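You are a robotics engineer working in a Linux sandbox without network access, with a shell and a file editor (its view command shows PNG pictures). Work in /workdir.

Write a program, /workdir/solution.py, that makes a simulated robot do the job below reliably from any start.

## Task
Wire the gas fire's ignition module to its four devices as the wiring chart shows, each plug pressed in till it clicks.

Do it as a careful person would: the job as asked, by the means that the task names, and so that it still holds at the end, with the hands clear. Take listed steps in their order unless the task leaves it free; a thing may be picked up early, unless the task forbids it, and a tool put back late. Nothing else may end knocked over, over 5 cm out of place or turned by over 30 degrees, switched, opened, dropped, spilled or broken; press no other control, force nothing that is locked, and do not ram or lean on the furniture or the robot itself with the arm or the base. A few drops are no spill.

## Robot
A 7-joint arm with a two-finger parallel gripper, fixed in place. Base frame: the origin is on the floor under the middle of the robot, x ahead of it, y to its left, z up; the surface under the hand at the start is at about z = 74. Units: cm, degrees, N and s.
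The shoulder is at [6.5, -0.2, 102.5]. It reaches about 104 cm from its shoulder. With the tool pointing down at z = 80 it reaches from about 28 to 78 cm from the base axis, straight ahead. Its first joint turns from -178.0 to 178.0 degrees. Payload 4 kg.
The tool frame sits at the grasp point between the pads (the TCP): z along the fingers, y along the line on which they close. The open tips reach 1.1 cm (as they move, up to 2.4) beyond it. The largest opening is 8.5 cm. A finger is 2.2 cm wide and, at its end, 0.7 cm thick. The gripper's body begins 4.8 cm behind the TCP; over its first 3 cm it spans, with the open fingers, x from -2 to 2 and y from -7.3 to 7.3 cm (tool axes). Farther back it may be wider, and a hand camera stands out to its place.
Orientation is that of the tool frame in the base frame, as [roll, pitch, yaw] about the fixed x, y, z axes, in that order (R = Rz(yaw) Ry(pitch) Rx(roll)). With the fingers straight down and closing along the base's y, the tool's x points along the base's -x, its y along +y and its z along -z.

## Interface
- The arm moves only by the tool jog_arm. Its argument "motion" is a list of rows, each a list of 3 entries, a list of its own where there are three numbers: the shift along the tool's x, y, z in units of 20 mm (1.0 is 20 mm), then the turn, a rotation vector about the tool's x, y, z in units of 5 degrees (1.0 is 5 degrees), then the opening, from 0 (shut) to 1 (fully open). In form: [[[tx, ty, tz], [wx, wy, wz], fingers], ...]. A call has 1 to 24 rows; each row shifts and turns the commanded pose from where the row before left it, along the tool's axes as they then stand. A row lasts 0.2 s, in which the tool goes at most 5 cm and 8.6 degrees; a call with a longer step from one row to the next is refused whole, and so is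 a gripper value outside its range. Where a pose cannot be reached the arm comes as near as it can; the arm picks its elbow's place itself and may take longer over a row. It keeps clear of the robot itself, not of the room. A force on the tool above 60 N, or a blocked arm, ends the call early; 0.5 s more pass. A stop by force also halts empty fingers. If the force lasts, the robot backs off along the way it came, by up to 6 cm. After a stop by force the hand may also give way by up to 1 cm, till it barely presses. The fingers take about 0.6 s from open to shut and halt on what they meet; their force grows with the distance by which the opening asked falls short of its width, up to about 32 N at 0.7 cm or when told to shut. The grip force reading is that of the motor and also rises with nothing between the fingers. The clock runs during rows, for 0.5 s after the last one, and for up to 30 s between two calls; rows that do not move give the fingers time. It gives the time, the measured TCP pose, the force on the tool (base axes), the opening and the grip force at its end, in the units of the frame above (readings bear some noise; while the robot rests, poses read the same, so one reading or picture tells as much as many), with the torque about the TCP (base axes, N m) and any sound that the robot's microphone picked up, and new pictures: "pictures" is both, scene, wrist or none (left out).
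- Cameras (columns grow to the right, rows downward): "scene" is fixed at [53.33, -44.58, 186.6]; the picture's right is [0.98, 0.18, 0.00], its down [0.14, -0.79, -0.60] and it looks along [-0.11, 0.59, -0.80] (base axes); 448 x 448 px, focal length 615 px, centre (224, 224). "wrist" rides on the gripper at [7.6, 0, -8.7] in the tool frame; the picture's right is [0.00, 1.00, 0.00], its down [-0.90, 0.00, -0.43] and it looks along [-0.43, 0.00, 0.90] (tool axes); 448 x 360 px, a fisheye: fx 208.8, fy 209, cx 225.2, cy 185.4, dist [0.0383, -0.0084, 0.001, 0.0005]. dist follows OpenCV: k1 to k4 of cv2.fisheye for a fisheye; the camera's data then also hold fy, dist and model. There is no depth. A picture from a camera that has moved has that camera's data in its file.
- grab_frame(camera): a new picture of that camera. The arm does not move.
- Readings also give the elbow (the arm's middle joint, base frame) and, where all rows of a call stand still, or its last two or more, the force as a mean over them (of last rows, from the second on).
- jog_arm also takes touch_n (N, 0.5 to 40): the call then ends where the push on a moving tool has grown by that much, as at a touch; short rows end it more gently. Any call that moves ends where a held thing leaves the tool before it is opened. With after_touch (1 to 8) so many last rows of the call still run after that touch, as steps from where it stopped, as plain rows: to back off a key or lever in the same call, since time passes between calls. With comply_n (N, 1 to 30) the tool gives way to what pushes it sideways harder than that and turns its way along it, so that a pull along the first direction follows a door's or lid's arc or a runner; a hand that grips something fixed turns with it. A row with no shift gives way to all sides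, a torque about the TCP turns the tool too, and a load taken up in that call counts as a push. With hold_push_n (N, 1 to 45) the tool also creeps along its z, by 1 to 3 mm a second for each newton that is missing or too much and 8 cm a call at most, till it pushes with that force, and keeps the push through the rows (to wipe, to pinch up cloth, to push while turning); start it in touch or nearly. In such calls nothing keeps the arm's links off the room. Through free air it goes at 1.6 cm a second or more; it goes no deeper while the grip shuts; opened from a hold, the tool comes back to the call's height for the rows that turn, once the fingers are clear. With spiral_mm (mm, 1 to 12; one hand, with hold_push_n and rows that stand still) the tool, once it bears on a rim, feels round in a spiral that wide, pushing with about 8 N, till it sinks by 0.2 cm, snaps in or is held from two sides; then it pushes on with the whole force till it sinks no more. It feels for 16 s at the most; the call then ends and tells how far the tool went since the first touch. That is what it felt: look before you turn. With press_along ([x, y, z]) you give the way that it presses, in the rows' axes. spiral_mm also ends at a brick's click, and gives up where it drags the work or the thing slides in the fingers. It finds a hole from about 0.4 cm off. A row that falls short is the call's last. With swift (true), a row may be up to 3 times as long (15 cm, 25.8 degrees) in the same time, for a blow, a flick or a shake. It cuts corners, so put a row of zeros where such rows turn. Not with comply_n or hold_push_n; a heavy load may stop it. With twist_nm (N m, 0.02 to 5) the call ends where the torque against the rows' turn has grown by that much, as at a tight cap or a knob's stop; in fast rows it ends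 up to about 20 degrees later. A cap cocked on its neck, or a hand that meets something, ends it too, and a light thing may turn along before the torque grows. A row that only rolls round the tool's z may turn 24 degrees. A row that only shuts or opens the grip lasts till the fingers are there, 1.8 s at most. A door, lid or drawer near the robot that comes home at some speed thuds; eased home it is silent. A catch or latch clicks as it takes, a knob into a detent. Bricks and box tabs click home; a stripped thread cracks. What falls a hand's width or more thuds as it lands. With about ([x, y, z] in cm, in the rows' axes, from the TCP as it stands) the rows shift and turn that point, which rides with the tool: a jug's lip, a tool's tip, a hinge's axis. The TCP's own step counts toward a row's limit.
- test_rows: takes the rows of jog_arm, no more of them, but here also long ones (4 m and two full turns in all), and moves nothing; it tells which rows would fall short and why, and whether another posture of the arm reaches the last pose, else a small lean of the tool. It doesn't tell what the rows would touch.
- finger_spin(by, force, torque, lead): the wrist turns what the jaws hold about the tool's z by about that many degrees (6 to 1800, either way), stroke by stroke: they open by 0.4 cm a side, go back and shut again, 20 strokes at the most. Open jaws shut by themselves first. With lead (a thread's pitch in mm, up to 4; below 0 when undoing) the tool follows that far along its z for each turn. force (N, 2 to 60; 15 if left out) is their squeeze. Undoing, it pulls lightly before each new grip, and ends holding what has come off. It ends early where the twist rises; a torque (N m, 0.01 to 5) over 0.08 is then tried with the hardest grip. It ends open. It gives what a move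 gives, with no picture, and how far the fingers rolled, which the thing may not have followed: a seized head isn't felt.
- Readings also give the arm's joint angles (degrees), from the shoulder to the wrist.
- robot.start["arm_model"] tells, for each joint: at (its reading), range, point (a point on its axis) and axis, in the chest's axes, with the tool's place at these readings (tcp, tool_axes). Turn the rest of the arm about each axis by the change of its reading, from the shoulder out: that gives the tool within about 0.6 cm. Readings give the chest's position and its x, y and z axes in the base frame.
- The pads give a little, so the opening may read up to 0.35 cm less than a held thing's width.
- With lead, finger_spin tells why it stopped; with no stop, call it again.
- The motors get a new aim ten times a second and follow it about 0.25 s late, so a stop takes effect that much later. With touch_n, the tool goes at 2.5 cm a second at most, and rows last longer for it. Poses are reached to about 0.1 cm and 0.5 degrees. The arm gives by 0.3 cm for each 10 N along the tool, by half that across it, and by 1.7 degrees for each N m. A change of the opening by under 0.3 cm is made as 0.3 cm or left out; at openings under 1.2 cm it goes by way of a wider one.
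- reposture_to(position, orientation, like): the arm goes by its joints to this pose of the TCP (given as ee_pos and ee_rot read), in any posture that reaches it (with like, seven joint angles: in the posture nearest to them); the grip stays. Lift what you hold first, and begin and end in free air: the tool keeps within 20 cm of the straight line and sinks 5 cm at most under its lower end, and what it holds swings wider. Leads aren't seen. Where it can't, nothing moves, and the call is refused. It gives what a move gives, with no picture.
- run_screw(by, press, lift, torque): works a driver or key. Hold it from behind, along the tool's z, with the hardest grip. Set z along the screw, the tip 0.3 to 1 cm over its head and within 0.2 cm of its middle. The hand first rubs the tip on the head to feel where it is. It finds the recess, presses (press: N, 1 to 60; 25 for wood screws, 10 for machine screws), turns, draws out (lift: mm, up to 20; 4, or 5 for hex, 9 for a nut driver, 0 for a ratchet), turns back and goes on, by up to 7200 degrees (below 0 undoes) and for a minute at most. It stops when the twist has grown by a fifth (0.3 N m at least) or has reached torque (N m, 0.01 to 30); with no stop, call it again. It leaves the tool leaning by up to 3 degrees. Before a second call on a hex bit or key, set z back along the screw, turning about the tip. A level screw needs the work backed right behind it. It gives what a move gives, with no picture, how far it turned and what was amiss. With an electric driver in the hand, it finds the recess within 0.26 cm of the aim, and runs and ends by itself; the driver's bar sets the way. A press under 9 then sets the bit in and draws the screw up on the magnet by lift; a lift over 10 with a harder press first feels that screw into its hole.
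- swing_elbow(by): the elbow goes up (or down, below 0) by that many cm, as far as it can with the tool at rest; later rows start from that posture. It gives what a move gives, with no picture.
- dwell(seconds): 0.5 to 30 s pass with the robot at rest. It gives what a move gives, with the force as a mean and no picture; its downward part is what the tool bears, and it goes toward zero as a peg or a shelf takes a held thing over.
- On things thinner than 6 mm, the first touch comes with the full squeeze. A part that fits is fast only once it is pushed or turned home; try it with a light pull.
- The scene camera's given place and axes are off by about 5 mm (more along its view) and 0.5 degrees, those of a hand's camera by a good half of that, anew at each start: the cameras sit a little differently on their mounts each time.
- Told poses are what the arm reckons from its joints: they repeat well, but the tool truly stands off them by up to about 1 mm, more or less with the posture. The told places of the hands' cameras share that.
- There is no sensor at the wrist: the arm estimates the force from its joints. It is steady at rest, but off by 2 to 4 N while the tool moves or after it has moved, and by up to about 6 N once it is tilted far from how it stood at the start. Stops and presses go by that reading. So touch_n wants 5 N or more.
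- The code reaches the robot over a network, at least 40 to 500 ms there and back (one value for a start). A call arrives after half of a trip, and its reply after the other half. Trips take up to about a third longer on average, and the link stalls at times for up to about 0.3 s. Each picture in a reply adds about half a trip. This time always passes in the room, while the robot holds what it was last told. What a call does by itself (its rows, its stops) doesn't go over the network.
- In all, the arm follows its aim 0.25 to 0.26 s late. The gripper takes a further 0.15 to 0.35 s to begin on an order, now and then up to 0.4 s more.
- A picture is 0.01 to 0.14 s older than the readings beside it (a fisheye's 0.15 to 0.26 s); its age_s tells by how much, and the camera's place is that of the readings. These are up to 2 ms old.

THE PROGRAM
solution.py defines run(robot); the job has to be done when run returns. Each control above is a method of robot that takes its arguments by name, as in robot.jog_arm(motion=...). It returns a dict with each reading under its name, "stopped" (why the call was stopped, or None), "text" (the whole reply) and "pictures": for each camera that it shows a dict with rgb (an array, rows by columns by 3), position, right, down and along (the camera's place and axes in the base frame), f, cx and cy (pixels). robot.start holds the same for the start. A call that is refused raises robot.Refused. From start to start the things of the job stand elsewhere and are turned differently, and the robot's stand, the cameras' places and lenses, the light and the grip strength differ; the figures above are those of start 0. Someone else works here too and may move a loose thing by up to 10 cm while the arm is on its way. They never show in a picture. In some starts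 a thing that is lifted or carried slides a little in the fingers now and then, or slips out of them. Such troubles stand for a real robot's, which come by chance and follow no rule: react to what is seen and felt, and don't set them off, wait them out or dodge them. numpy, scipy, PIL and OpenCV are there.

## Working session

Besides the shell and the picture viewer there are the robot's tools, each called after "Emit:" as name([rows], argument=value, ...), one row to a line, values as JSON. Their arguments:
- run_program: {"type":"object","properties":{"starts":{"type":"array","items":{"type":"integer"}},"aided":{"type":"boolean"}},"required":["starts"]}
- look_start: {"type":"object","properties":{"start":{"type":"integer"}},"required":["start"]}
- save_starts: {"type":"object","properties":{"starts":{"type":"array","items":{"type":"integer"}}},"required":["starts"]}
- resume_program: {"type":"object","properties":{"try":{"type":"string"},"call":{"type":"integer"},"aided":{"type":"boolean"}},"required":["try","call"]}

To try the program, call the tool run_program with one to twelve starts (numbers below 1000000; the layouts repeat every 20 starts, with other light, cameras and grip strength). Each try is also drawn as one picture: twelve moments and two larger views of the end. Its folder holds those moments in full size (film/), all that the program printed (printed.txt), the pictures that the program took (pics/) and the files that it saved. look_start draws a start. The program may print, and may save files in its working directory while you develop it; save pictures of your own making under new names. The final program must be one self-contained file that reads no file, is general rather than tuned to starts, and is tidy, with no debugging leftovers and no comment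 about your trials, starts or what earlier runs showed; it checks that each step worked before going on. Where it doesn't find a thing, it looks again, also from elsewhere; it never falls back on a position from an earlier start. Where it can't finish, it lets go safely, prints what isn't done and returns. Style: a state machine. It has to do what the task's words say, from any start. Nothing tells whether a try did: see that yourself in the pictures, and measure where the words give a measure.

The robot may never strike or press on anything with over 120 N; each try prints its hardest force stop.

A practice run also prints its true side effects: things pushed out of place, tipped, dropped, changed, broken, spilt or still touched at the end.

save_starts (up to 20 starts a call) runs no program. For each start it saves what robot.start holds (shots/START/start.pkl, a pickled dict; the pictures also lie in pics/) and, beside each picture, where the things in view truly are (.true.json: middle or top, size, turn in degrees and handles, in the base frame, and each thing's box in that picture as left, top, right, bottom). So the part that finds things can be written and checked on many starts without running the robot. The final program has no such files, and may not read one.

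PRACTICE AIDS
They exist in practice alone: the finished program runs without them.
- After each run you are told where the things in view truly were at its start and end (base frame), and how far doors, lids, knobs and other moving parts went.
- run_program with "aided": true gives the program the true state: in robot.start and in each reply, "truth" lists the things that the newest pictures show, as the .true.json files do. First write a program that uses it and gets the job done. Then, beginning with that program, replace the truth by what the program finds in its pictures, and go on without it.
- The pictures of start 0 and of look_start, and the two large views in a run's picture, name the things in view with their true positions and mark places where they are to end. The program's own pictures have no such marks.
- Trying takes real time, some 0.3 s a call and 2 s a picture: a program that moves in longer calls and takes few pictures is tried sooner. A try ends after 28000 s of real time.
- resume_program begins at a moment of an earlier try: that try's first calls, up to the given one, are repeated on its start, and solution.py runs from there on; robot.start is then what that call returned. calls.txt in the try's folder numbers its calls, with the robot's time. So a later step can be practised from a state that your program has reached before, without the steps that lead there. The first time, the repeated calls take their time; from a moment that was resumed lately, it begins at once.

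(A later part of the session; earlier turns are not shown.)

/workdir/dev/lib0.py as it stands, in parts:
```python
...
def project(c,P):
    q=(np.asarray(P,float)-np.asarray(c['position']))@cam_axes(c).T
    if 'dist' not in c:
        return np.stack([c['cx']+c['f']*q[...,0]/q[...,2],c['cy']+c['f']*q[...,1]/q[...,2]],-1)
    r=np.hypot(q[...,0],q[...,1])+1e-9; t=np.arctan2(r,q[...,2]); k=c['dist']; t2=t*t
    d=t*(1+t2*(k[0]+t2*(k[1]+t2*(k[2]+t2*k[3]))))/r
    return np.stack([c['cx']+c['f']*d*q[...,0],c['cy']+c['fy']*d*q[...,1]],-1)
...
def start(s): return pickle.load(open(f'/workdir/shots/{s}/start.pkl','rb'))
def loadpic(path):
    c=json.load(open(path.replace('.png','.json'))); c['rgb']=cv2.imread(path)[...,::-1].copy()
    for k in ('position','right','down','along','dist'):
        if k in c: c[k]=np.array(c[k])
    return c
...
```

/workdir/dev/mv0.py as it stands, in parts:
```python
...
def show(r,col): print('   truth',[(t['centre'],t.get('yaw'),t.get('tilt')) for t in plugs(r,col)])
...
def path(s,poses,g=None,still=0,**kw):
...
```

View /workdir/v/a.png

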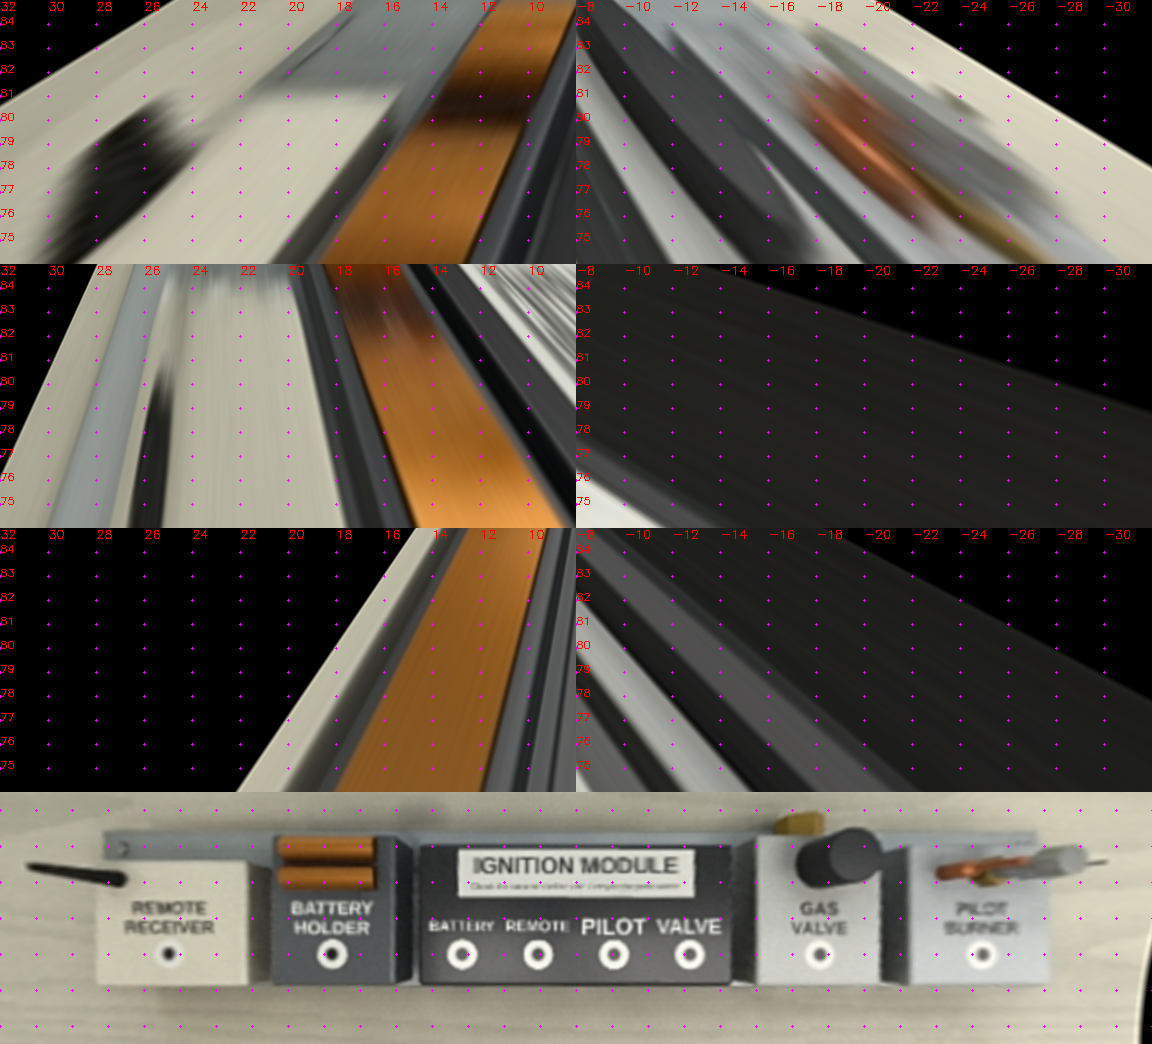

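```bash
cd /workdir; mkdir -p src; cat > src/a_head.py <<'EOF'
"""Wire the gas fire's ignition module to its four devices.

The plugs lie flat and the sockets face up. Each plug is taken from above and set on a
clear spot of the table, where the loosened jaws lean back round it. With that slanted grip
the hand stands the plug upright and presses it into its socket till it clicks.

Units: cm, degrees, N. The board frame has u across the row of sockets, away from the
robot, v along it, to the left, and h up from the table.
"""
from collections import namedtuple

import cv2
import numpy as np
from scipy.optimize import least_squares
from scipy.spatial.transform import Rotation

UP = np.array([0.0, 0.0, 1.0])
TABLE_Z = 74.0

# The board: its sockets from left to right, and its parts as boxes (u, v, h from and to).
SOCKET_NAMES = ("remote receiver", "battery holder", "module BATTERY", "module REMOTE",
                "module PILOT", "module VALVE", "gas valve", "pilot burner")
SOCKET_V = np.array([22.5, 13.5, 6.3, 2.1, -2.1, -6.3, -13.5, -22.5])
SOCKET_H = 3.35
BOARD_PARTS = np.array([
    [[-2.7, -30.2, 0], [7.6, 30.2, 0.3]],        # base plate
    [[-1.8, 18.0, 0], [5.3, 26.8, SOCKET_H]],    # remote receiver
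    [[-1.8, 10.2, 0], [6.5, 16.8, SOCKET_H]],    # battery holder
    [[-1.8, -8.8, 0], [6.2, 8.8, SOCKET_H]],     # ignition module
    [[-1.8, -16.8, 0], [6.5, -10.2, SOCKET_H]],  # gas valve
    [[-1.8, -26.5, 0], [6.2, -18.5, SOCKET_H]],  # pilot burner
    [[3.6, 24.6, 0], [4.8, 25.8, 7.5]],          # aerial
    [[3.4, 10.8, 0], [6.5, 16.2, 4.8]],          # cells
    [[3.3, -15.1, 0], [6.5, -11.9, 5.8]],        # valve knob
    [[6.0, -15.0, 0], [7.8, -12.0, 3.0]],        # gas inlet
    [[3.5, -25.3, 0], [5.6, -19.7, 7.2]],        # pilot jet and electrodes
])
TABLE_EDGE_U = -6.0
CHART_U, CHART_LEAN = 33.0, 0.3

# The chart's rows from the top, as (module socket, device socket), and their leads.
CHART_ROWS = ((2, 1), (3, 0), (4, 7), (5, 6))
COLOURS = ("red", "blue", "yellow", "green")
# From the left to the right, so that the hand can lean over empty sockets.
SOCKET_ORDER = (2, 1, 3, 0, 4, 5, 6, 7)

# A plug, along its axis from the middle of its body, and the slack of its lead.
BODY_HALF = np.array([1.5, 0.65, 0.65])
PIN_TIP, SLEEVE_END = 2.45, -2.6
TETHER = 22.0

# The hand in the tool frame: the pads' ends, and balls (x, y, z, radius) round the rest.
FULL_OPENING = 8.5
PAD_TIP, PAD_HALF, FINGER_THICK = 2.4, 1.1, 1.3
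HAND = np.array([[x, side * y, z, r] for x, y, z, r in (
    (0, 1.6, -0.5, 1.2), (0, 2.4, -2.5, 1.5), (0, 3.9, -4.6, 1.5), (0, 5.3, -6.5, 1.4),
    (0, 1.6, -5.5, 2.0), (0, 2.5, -8.5, 2.0), (5.8, 3.0, -15.3, 2.3),
    (-4.1, 0, -9.7, 1.8), (8.1, 0, -10.0, 1.9), (5.8, 0, -15.3, 2.3), (0, 0, -12.5, 4.0),
    (0, 0, -17, 3.8), (0, 0, -22, 3.8), (0, 0, -27, 4.5), (0, 0, -31, 5.5))
    for side in ((1, -1) if y else (1,))])
UPPER_ARM, FOREARM, HAND_LENGTH = 42.1, 31.4, 31.0
GRIP_TILT = 57.0
TRAVEL_H = 24.0


class Setback(Exception):
    """A step did not go as planned."""


def unit(vector):
    return vector / np.linalg.norm(vector, axis=-1, keepdims=True)


def wrap(angle):
    return (angle + 180.0) % 360.0 - 180.0


def heading(vector):
    return np.degrees(np.arctan2(vector[..., 1], vector[..., 0]))


def level(azimuth):
    a = np.radians(azimuth)
    return np.stack([np.cos(a), np.sin(a), np.zeros_like(a)], -1)


def tool_axes(azimuth, tilt):
    """Tool axes as columns: the camera's side faces azimuth, the fingers lean that way by tilt."""
    azimuth, tilt = np.broadcast_arrays(np.asarray(azimuth, float), np.asarray(tilt, float))
    ahead, t = level(azimuth), np.radians(tilt)[..., None]
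    x = ahead * np.cos(t) + UP * np.sin(t)
    z = ahead * np.sin(t) - UP * np.cos(t)
    return np.stack([x, np.cross(z, x), z], -1)


class Pose(namedtuple("Pose", "p azimuth tilt")):
    """A place of the TCP with the jaws closing level; the fields may hold many poses."""

    @property
    def axes(self):
        return tool_axes(self.azimuth, self.tilt)

    def shifted(self, by):
        return self._replace(p=self.p + by)

    def towards(self, other, share):
        return Pose(*(a + (b - a) * share for a, b in zip(self, other)))

    def point(self, local):
        return self.p + self.axes @ np.asarray(local, float)

    @staticmethod
    def placing(local, at, azimuth, tilt):
        """The pose that brings a point of the tool frame to a place."""
        return Pose(at - tool_axes(azimuth, tilt) @ np.asarray(local, float), azimuth, tilt)


EOF
cat > src/b_vision.py <<'EOF'
# ---------------------------------------------------------------- pictures

class View:
    """A picture with its camera; mount corrects the camera's told place and axes."""

    def __init__(self, picture, mount=np.zeros(6)):
        told = np.array([picture["right"], picture["down"], picture["along"]], float)
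        self.picture = picture
        self.rgb = np.asarray(picture["rgb"])
        self.position = np.asarray(picture["position"], float) + mount[:3] @ told
        self.axes = Rotation.from_rotvec(mount[3:]).as_matrix() @ told
        self.focal = np.array([picture["f"], picture.get("fy", picture["f"])])
        self.middle = np.array([picture["cx"], picture["cy"]]) - 0.5
        self.dist = picture.get("dist")
        self._masks = None

    def _stretch(self, angle):
        return np.polyval([*self.dist[::-1], 1.0], angle * angle)

    def project(self, points):
        q = (points - self.position) @ self.axes.T
        if self.dist is None:
            return self.middle + self.focal * q[..., :2] / np.maximum(q[..., 2:], 1e-6)
        radius = np.hypot(q[..., 0], q[..., 1]) + 1e-9
        angle = np.arctan2(radius, q[..., 2])
        scale = angle * self._stretch(angle) / radius
        return self.middle + self.focal * q[..., :2] * scale[..., None]

    def rays(self, pixels):
        xy = (pixels - self.middle) / self.focal
        if self.dist is None:
            return unit(np.dstack([xy[None], np.ones((1, len(xy)))])[0]) @ self.axes
        radius = np.linalg.norm(xy, axis=-1, keepdims=True) + 1e-9
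        angle = radius
        for _ in range(6):
            angle = radius / self._stretch(angle)
        return np.concatenate([xy / radius * np.sin(angle), np.cos(angle)], -1) @ self.axes

    def sample(self, image, points, smooth=cv2.INTER_LINEAR):
        """The image's values at a two-dimensional array of points."""
        pixels = self.project(points).astype(np.float32)
        return cv2.remap(image, pixels[..., 0], pixels[..., 1], smooth)

    def shows(self, points):
        """Which points fall into the picture, clear of the open fingers."""
        pixels = self.project(points)
        x, y = pixels[..., 0], pixels[..., 1]
        rows, columns = self.rgb.shape[:2]
        inside = (x > 3) & (x < columns - 4) & (y > 3) & (y < rows - 4)
        if self.dist is None:
            return inside
        across, down = np.abs(x - self.middle[0]), y - self.middle[1]
        clear = (down < 22) | ((across < 52) & (down < 108))
        return inside & clear & (np.hypot(across, down) < 212)

    def mask(self, colour):
        """How much of each pixel has a lead's colour, from 0 to 1."""
        if self._masks is None:
            image = self.rgb.astype(np.float32)
            top, spread = image.max(2), np.ptp(image, axis=2)
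            pale = (top > 60) & (top < 245) & (spread < 0.3 * top)
            if pale.sum() > 500:
                tint = np.median(image[pale] / top[pale, None], axis=0)
                image = image * (tint.max() / tint)
            r, g, b = image.transpose(2, 0, 1)
            top = image.max(2) + 8
            warmth = (g - b) / (np.abs(r - b) + 4)

            def ramp(value, low, high):
                return np.clip((value - low) / (high - low), 0, 1).astype(np.float32)

            self._masks = {
                "red": ramp((r - np.maximum(g, b)) / top, 0.1, 0.48) * ramp(warmth, 0.27, 0.17),
                "yellow": ramp((np.minimum(r, g) - b) / top, 0.1, 0.46) * ramp(warmth, 0.52, 0.62)
                * ramp(warmth, 1.2, 1.05),
                "blue": ramp((b - r) / top, 0.16, 0.55) * ramp((b - g) / top, 0.04, 0.12),
                "green": ramp((g - r) / top, 0.1, 0.42) * ramp((g - b) / top, 0.02, 0.08)}
        return self._masks[colour]

    def cover(self, colour, points, radius):
        """The share of that colour within a radius (cm) of each point."""
        sums = cv2.integral(self.mask(colour))
        pixels = self.project(points) + 0.5
        half = np.maximum(radius * self.focal[0] / np.linalg.norm(points - self.position, axis=-1), 0.6)
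        x0, x1, y0, y1 = (np.clip(np.rint(pixels[..., k] + sign * half), 0, sums.shape[1 - k] - 1)
                          .astype(int) for k in (0, 1) for sign in (-1, 1))
        total = sums[y1, x1] - sums[y0, x1] - sums[y1, x0] + sums[y0, x0]
        return total / np.maximum((x1 - x0) * (y1 - y0), 1)


def agreed_cover(views, colour, points, radius):
    """The least cover among the views that show each point, and how many do."""
    least, count = np.ones(points.shape[:-1]), np.zeros(points.shape[:-1], int)
    for view in views:
        shown = view.shows(points)
        least = np.where(shown, np.minimum(least, view.cover(colour, points, radius)), least)
        count += shown
    return least * (count > 0), count


def grid(*ranges):
    return np.stack(np.meshgrid(*ranges, indexing="ij"), -1)


# ---------------------------------------------------------------- the board

class Board:
    """The board's frame and the fixed things round it."""

    def __init__(self, x, y, table, azimuth):
        self.origin = np.array([x, y, table])
        self.azimuth = azimuth
        self.axes = np.array([level(azimuth), level(azimuth + 90.0), UP])

    def world(self, local):
        return self.origin + np.asarray(local, float) @ self.axes

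    def local(self, points):
        return (points - self.origin) @ self.axes.T

    def socket(self, index):
        return self.world([0.0, SOCKET_V[index], SOCKET_H])

    def sockets(self):
        return np.array([self.socket(k) for k in range(len(SOCKET_V))])

    def distance(self, points, filled=()):
        """From points to the board's parts, the plugs in it, the chart and the table's ends."""
        plugs = [[[-0.9, SOCKET_V[k] - 0.9, 0], [0.9, SOCKET_V[k] + 0.9, SOCKET_H + 4.3]] for k in filled]
        q = self.local(points)
        least = np.minimum(CHART_U + CHART_LEAN * q[..., 2] - q[..., 0], 60.0 - np.abs(q[..., 1]))
        for low, high in [*BOARD_PARTS, *np.array(plugs)]:
            outside = np.maximum(low - q, q - high)
            gap = np.linalg.norm(np.maximum(outside, 0), axis=-1) + np.minimum(outside.max(-1), 0)
            least = np.minimum(least, gap)
        return least

    def hand_clearance(self, pose, filled):
        centres = hand_centres(pose)
        gap = np.minimum(self.distance(centres, filled), centres[..., 2] - self.origin[2] + 0.5)
        return (gap - HAND[:, 3]).min(-1)


def hand_centres(pose):
    return np.asarray(pose.p)[..., None, :] + HAND[:, :3] @ np.swapaxes(pose.axes, -1, -2)


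def ring_response(grey, step):
    """High where a dark dot has white all round it; step is the size of a pixel."""
    grey = cv2.GaussianBlur(grey, (0, 0), 0.1 / step)
    around = [cv2.warpAffine(grey, np.float32([[1, 0, x], [0, 1, y]]), grey.shape[::-1])
              for x, y, _ in level(np.arange(0.0, 360.0, 45.0)) * 0.6 / step]
    return np.clip(np.min(around, axis=0) - grey, 0, 50)


def find_board(view):
    """The board whose row of sockets best explains the rings in a picture, or None."""
    step, corner = 0.15, np.array([-30.0, -80.0])
    points = grid(np.arange(corner[0], 90, step), np.arange(corner[1], 80, step), [TABLE_Z + SOCKET_H])[:, :, 0]
    response = ring_response(view.sample(view.rgb, points, cv2.INTER_CUBIC).min(2).astype(np.float32), step)
    blurred = cv2.GaussianBlur(response, (0, 0), 1.5)
    cells = np.argwhere((blurred == cv2.dilate(blurred, np.ones((9, 9)))) & (response > 12))
    cells = cells[np.argsort(-blurred[tuple(cells.T)])[:200]]
    dots, strength = corner + cells * step, response[tuple(cells.T)]
    spans = np.linalg.norm(dots[:, None] - dots, axis=-1)
    best, board = 0.0, None
    for half in SOCKET_V[:3]:
        for i, j in np.argwhere(np.triu(np.abs(spans - 2 * half) < 0.3 + 0.04 * half)):
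            middle, left = (dots[i] + dots[j]) / 2, (dots[i] - dots[j]) / (2 * half)
            misses = np.linalg.norm((middle + np.outer(SOCKET_V, left))[:, None] - dots, axis=-1)
            hit = misses.min(1) < 0.55
            score = strength[misses.argmin(1)][hit].sum()
            if hit.sum() >= 6 and score > best:
                away = np.array([left[1], -left[0]])
                best, board = score, Board(*middle, TABLE_Z, heading(away * np.sign(away @ middle)))
    return board


def find_ring(view, guess, reach):
    """The pixel of the socket's middle within reach of a guess, or None."""
    step = 0.04
    offsets = np.arange(-int((reach + 1) / step), int((reach + 1) / step) + 1) * step
    points = guess + grid(offsets, offsets, [0.0])[:, :, 0]
    if not view.shows(points[::10, ::10]).all() or unit(guess - view.position)[2] > -0.6:
        return None
    grey = view.sample(view.rgb, points, cv2.INTER_CUBIC).mean(2).astype(np.float32)
    radius = np.linalg.norm(grid(np.arange(-21, 22), np.arange(-21, 22)), axis=-1) * step
    core = np.clip((0.36 - radius) / step + 0.5, 0, 1)
    ring = np.clip((0.16 - np.abs(radius - 0.64)) / step + 0.5, 0, 1)
    match = cv2.filter2D(grey, -1, (ring / ring.sum() - core / core.sum()).astype(np.float32))
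    likely = (ring_response(grey, step) > 18) & (np.linalg.norm(points - guess, axis=-1) < reach)
    i, j = np.unravel_index(np.argmax(match * likely), match.shape)
    if not likely[i, j] or match[i, j] < match[i - 1:i + 2, j - 1:j + 2].max():
        return None
    fine = [(after - before) / (2 * (2 * match[i, j] - after - before) + 1e-9)
            for before, after in ((match[i - 1, j], match[i + 1, j]), (match[i, j - 1], match[i, j + 1]))]
    return view.project(points[i, j] + step * np.array([*fine, 0.0]))


def calibrate(pictures, board):
    """Fits the board and the hand camera's mount to the sockets in several pictures."""
    x = np.array([*board.origin, board.azimuth, *np.zeros(6)])
    for reach in (1.2, 0.5):
        seen = [(n, k, find_ring(View(picture, x[4:]), socket, reach))
                for n, picture in enumerate(pictures) for k, socket in enumerate(Board(*x[:4]).sockets())]
        seen = [entry for entry in seen if entry[2] is not None]
        if len(seen) < 14 or len({n for n, _, _ in seen}) < 3:
            return None

        def errors(x):
            sockets, sway = Board(*x[:4]).sockets(), x[10:].reshape(-1, 3)
            pixels = [View(picture, x[4:10]).project(sockets + shift) for picture, shift in zip(pictures, sway)]
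            return np.concatenate([*((pixels[n][k] - pixel) / 0.2 for n, k, pixel in seen),
                                   x[4:7] / 0.3, x[7:10] / 0.006, x[10:] / 0.03])

        fit = least_squares(errors, np.r_[x, np.zeros(3 * len(pictures))], loss="soft_l1", x_scale="jac")
        x = fit.x[:10]
    if np.median(np.abs(fit.fun[:2 * len(seen)])) > 2:
        return None
    return Board(*x[:4]), x[4:]


# ---------------------------------------------------------------- the plugs

class Plug(namedtuple("Plug", "colour centre axes match")):
    """A plug's body. The columns of axes: towards the pin, to the side, to the top."""

    @property
    def direction(self):
        return self.axes[:, 0]

    @property
    def dip(self):
        return np.degrees(np.arcsin(np.clip(-self.direction[2], -1, 1)))

    def along(self, distance):
        return self.centre + np.multiply.outer(distance, self.direction)


def plug_axes(azimuth, dip, roll=0.0):
    return Rotation.from_euler("ZYX", [azimuth, dip, roll], degrees=True).as_matrix()


class Patch:
    """The pixels of one view round a plug, to compare with the outline of its model."""
    CORNERS = grid([-1, 1], [-1, 1], [-1, 1]).reshape(-1, 3) * (BODY_HALF - 0.08)

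    def __init__(self, view, plug, margin):
        self.eye = view.position
        self.range = np.linalg.norm(plug.centre - self.eye)
        sight = (plug.centre - self.eye) / self.range
        side = unit(np.cross(sight, view.axes[1]))
        self.basis = np.array([side, np.cross(sight, side), sight])
        self.pixel = self.range / view.focal[0]
        span = np.arange(-int(5 / self.pixel), int(5 / self.pixel) + 1)
        pixels = np.rint(view.project(plug.centre)).astype(int) + grid(span, span).reshape(-1, 2)
        pixels = pixels[((pixels >= 0) & (pixels < view.rgb.shape[1::-1])).all(1)]
        self.xy = self.flat(self.eye + view.rays(pixels))
        near = self.gaps(plug.centre, plug.axes)[0] < margin
        self.xy = self.xy[near]
        self.seen = view.mask(plug.colour)[pixels[near, 1], pixels[near, 0]]
        others = sum(view.mask(colour) for colour in COLOURS if colour != plug.colour)
        self.weight = 1 - np.minimum(others[pixels[near, 1], pixels[near, 0]], 1) * (self.seen < 0.5)

    def flat(self, points):
        q = (points - self.eye) @ self.basis.T
        return q[..., :2] * self.range / q[..., 2:]

    def rod(self, start, end, radii):
        a, b = self.flat(np.array([start, end]))
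        share = np.clip((self.xy - a) @ (b - a) / ((b - a) @ (b - a) + 1e-9), 0, 1)
        return np.linalg.norm(self.xy - a - np.outer(share, b - a), axis=1) - np.interp(share, (0, 1), radii)

    def gaps(self, centre, axes):
        """Each pixel's distance from the coloured outline, and from that of the body alone."""
        corners = self.flat(centre + self.CORNERS @ axes.T)
        hull = corners[cv2.convexHull(corners.astype(np.float32), returnPoints=False)[:, 0]]
        edges = np.roll(hull, -1, axis=0) - hull
        normals = unit(edges[:, ::-1] * [1, -1])
        body = (self.xy @ normals.T - (hull * normals).sum(1)).max(1) - 0.08
        root, tip, back, end = (centre + s * axes[:, 0] for s in
                                (BODY_HALF[0] + 0.15, PIN_TIP - 0.2, -BODY_HALF[0], SLEEVE_END - 0.2))
        whole = np.minimum(body, self.rod(back, end, (0.38, 0.2)))
        if (self.eye - root) @ axes[:, 0] > 0:
            whole = np.maximum(whole, -self.rod(root, tip, (0.2, 0.2)))
        return whole, body

    def errors(self, centre, axes):
        drawn = 0.5 - 0.5 * np.tanh(self.gaps(centre, axes)[0] / (0.9 * self.pixel))
        return (drawn - self.seen) * self.weight

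    def match(self, centre, axes):
        """1 where the body is coloured and its surroundings are not, 0 where they look alike."""
        whole, body = self.gaps(centre, axes)
        inner = (body < -0.5 * self.pixel) * self.weight
        outer = (whole > 0.7 * self.pixel) & (body < 0.3 + self.pixel)
        return inner @ self.seen / max(inner.sum(), 1) - outer @ self.seen / max(outer.sum(), 1)


def fit_plug(views, guess, shift=(1.0, 1.0, 1.0), turn=(25.0, 20.0, 30.0), margin=0.9):
    """Moves a guess onto the pictures; shift and turn say how far it may be off, in its own axes.

    Returns the plug and its misfit."""
    patches = [Patch(view, guess, margin) for view in views]
    leeway = np.r_[shift, np.radians(turn)]

    def placed(x):
        x = x * leeway
        return guess.centre + guess.axes @ x[:3], guess.axes @ Rotation.from_rotvec(x[3:]).as_matrix()

    def errors(x):
        return np.concatenate([*(patch.errors(*placed(x)) for patch in patches), 0.6 * x])

    fit = least_squares(errors, np.full(6, 0.01), diff_step=None, max_nfev=30, ftol=1e-4, method="lm")
    centre, axes = placed(fit.x)
    return Plug(guess.colour, centre, axes, min(patch.match(centre, axes) for patch in patches)), fit.cost


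def plug_at(views, colour, place):
    """The plug of that colour near a place, however it lies."""
    views = [view for view in views if view.shows(place)]
    turns = grid(np.arange(0.0, 360.0, 10.0), np.arange(-20.0, 91.0, 10.0)).reshape(-1, 2)
    directions = level(turns[:, 0]) * np.cos(np.radians(turns[:, 1:])) - UP * np.sin(np.radians(turns[:, 1:]))
    stations = np.array([-3.2, -2.2, -1.1, 0.0, 1.1, 2.3])
    guesses = []
    for slide in (-0.6, 0.0, 0.6):
        points = place + (stations + slide)[:, None, None] * directions
        thin = np.mean([view.cover(colour, points, 0.2) for view in views], axis=0)
        thick = np.mean([view.cover(colour, points, 0.6) for view in views], axis=0)
        scores = np.array([0.7, 0.7, 0, 0, 0, -1.2]) @ thin + np.array([0, -0.5, 1, 1, 1, 0]) @ thick
        guesses += [(score, place + slide * direction, turn, direction)
                    for score, direction, turn in zip(scores, directions, turns)]
    guesses.sort(key=lambda guess: -guess[0])
    other = next(guess for guess in guesses if guess[3] @ guesses[0][3] < 0.5)
    fits = [fit_plug(views, Plug(colour, centre, plug_axes(*turn, roll), 0.0))[0]
            for _, centre, turn, _ in (guesses[0], other) for roll in (0.0, 40.0)]
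    patches = [Patch(view, fits[0], 2.5) for view in views]
    return min(fits, key=lambda plug: sum((patch.errors(plug.centre, plug.axes) ** 2).sum() for patch in patches))


def find_plugs(views, board, colour, filled):
    """The loose plugs of one colour that at least two views show."""
    local = grid(np.arange(-12, 40, 0.6), np.arange(-54, 54, 0.6), np.arange(0.65, 8, 0.6)).reshape(-1, 3)
    points = board.world(local)
    first = np.max([view.cover(colour, points, 0.55) * view.shows(points) for view in views], axis=0)
    points = points[first > 0.6]
    score, count = agreed_cover(views, colour, points, 0.55)
    score[(count < 2) | (board.distance(points, filled) < 0.2) & (board.local(points)[:, 0] < 10)] = 0
    plugs = []
    for _ in range(5):
        if not score.size or score.max() < 0.6:
            break
        near = np.linalg.norm(points - points[score.argmax()], axis=1) < 2.2
        weight = np.where(near, np.maximum(score - 0.55, 0), 0) ** 2
        plug = plug_at(views, colour, weight @ points / weight.sum())
        score[near] = 0
        if plug.match > 0.55 and all(np.linalg.norm(plug.centre - known.centre) > 1.2 for known in plugs):
            plugs.append(plug)
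    return sorted(plugs, key=lambda plug: -plug.match)[:2]


EOF
cat > dev/t.py <<'EOF'
import sys,glob,time; sys.path.insert(0,'dev')
import lib0
exec(open('src/a_head.py').read()+open('src/b_vision.py').read())
B=lib0.pickle.load(open('dev/boards.pkl','rb'))
for s in range(20):
    t=time.time(); r=[]
    for cam in ('scene','wrist'):
        b=find_board(View(lib0.start(s)['pictures'][cam])); r.append(None if b is None else np.round(np.r_[b.origin[:2],b.azimuth]-B[s],1))
    print(s,r,round(time.time()-t,1))
f=[f'runs/003_start2/pics/00{k}_wrist.png' for k in (1,2,3,5,6)]+[f'runs/005_start2/pics/00{k}_wrist.png' for k in (2,4,5,7)]
pics=[lib0.loadpic(x) for x in f]
t=time.time(); b,m=calibrate(pics,Board(31.6,-10.3,74,-.5)); print(b.origin,b.azimuth,m[:3],np.degrees(m[3:]),time.time()-t)
views=[View(p,m) for p in (lib0.loadpic('runs/003_start2/pics/000_wrist.png'),pics[0],pics[1])]
for c in COLOURS:
    t=time.time()
    for p in find_plugs(views,b,c,[]): print(c,np.round(p.centre,2),round(heading(p.direction)+90-360*(heading(p.direction)>0),1),round(p.dip,1),round(np.degrees(np.arcsin(p.axes[2,1]))),round(p.match,2))
    print(time.time()-t)
EOF
python3 dev/t.py
```

```text
0 [array([0. , 0.2, 0.5]), array([0.7, 0.1, 0.7])] 0.4
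1 [array([0.2, 0. , 0.5]), array([0.3, 0.7, 0.1])] 0.3
2 [array([0.3, 0.2, 0.3]), array([-0.2, -0.4,  0.9])] 0.3
3 [array([0.2, 0.1, 0.5]), array([ 0. , -1.2,  0.9])] 0.3
4 [array([-0. ,  0.1,  1. ]), array([-0.5,  0.3,  1.1])] 0.4
5 [array([ 0. , -0.1,  0.9]), array([-0.6,  0.3,  0.7])] 0.4
6 [array([-0.1,  0.3,  0.9]), array([0.2, 0.8, 0.5])] 0.4
7 [array([0. , 0. , 0.9]), array([0. , 0.6, 1.5])] 0.3
8 [array([ 0.3, -0. ,  0.4]), array([ 1.7, -1.6, -0.7])] 0.3
9 [array([-0. ,  0. ,  1.1]), None] 0.3
10 [array([0.2, 0.1, 0.5]), array([-0.1,  1. ,  0.5])] 0.3
11 [array([ 0.1,  0.2, -0.3]), None] 0.3
12 [array([0.1, 0. , 0.6]), array([-1.1, -0. ,  0.4])] 0.3
13 [array([ 0.1,  0.2, -0.2]), array([ 1.5, -0.8, -0.2])] 0.4
14 [array([-0.1,  0. ,  0.2]), array([ 0.2, -1.2,  0.2])] 0.3
15 [array([0.1, 0. , 0.7]), array([-0. ,  0. ,  1.1])] 0.3
16 [array([ 0.1,  0. , -0. ]), array([-2.8,  0.4, -0.3])] 0.3
17 [array([0.1, 0.2, 0.9]), array([-0.8, -0.9,  1.3])] 0.3
18 [array([-0.1,  0.3,  0.5]), array([ 0.7, -0.7,  0.4])] 0.3
19 [array([ 0.1, -0. ,  1. ]), array([-0.2, -0.7,  1.2])] 0.3
[ 31.27967897 -10.05031826  74.13945392] -0.11313473652111052 [ 0.24749009  0.1170111  -0.0526894 ] [-0.11260222 -0.08296289 -0.04523531] 0.5696356296539307
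red [ 46.72 -26.34  74.47] -89.0 -0.4 -47 0.96
red [ 46.8  -15.27  74.52] -90.2 -1.4 22 0.95
0.4841289520263672
blue [51.96 -7.01 74.73] -91.6 -5.5 -2 0.89
blue [52.21  3.98 74.67] -91.3 -4.4 41 0.88
0.5839612483978271
yellow [51.35 20.67 74.48] -112.8 0.4 75 0.93
yellow [47.16 10.42 74.56] -111.7 -0.8 5 0.92
0.6696462631225586
green [ 51.34 -21.04  74.59] -105.8 -10.7 21 0.85
0.3916497230529785
```

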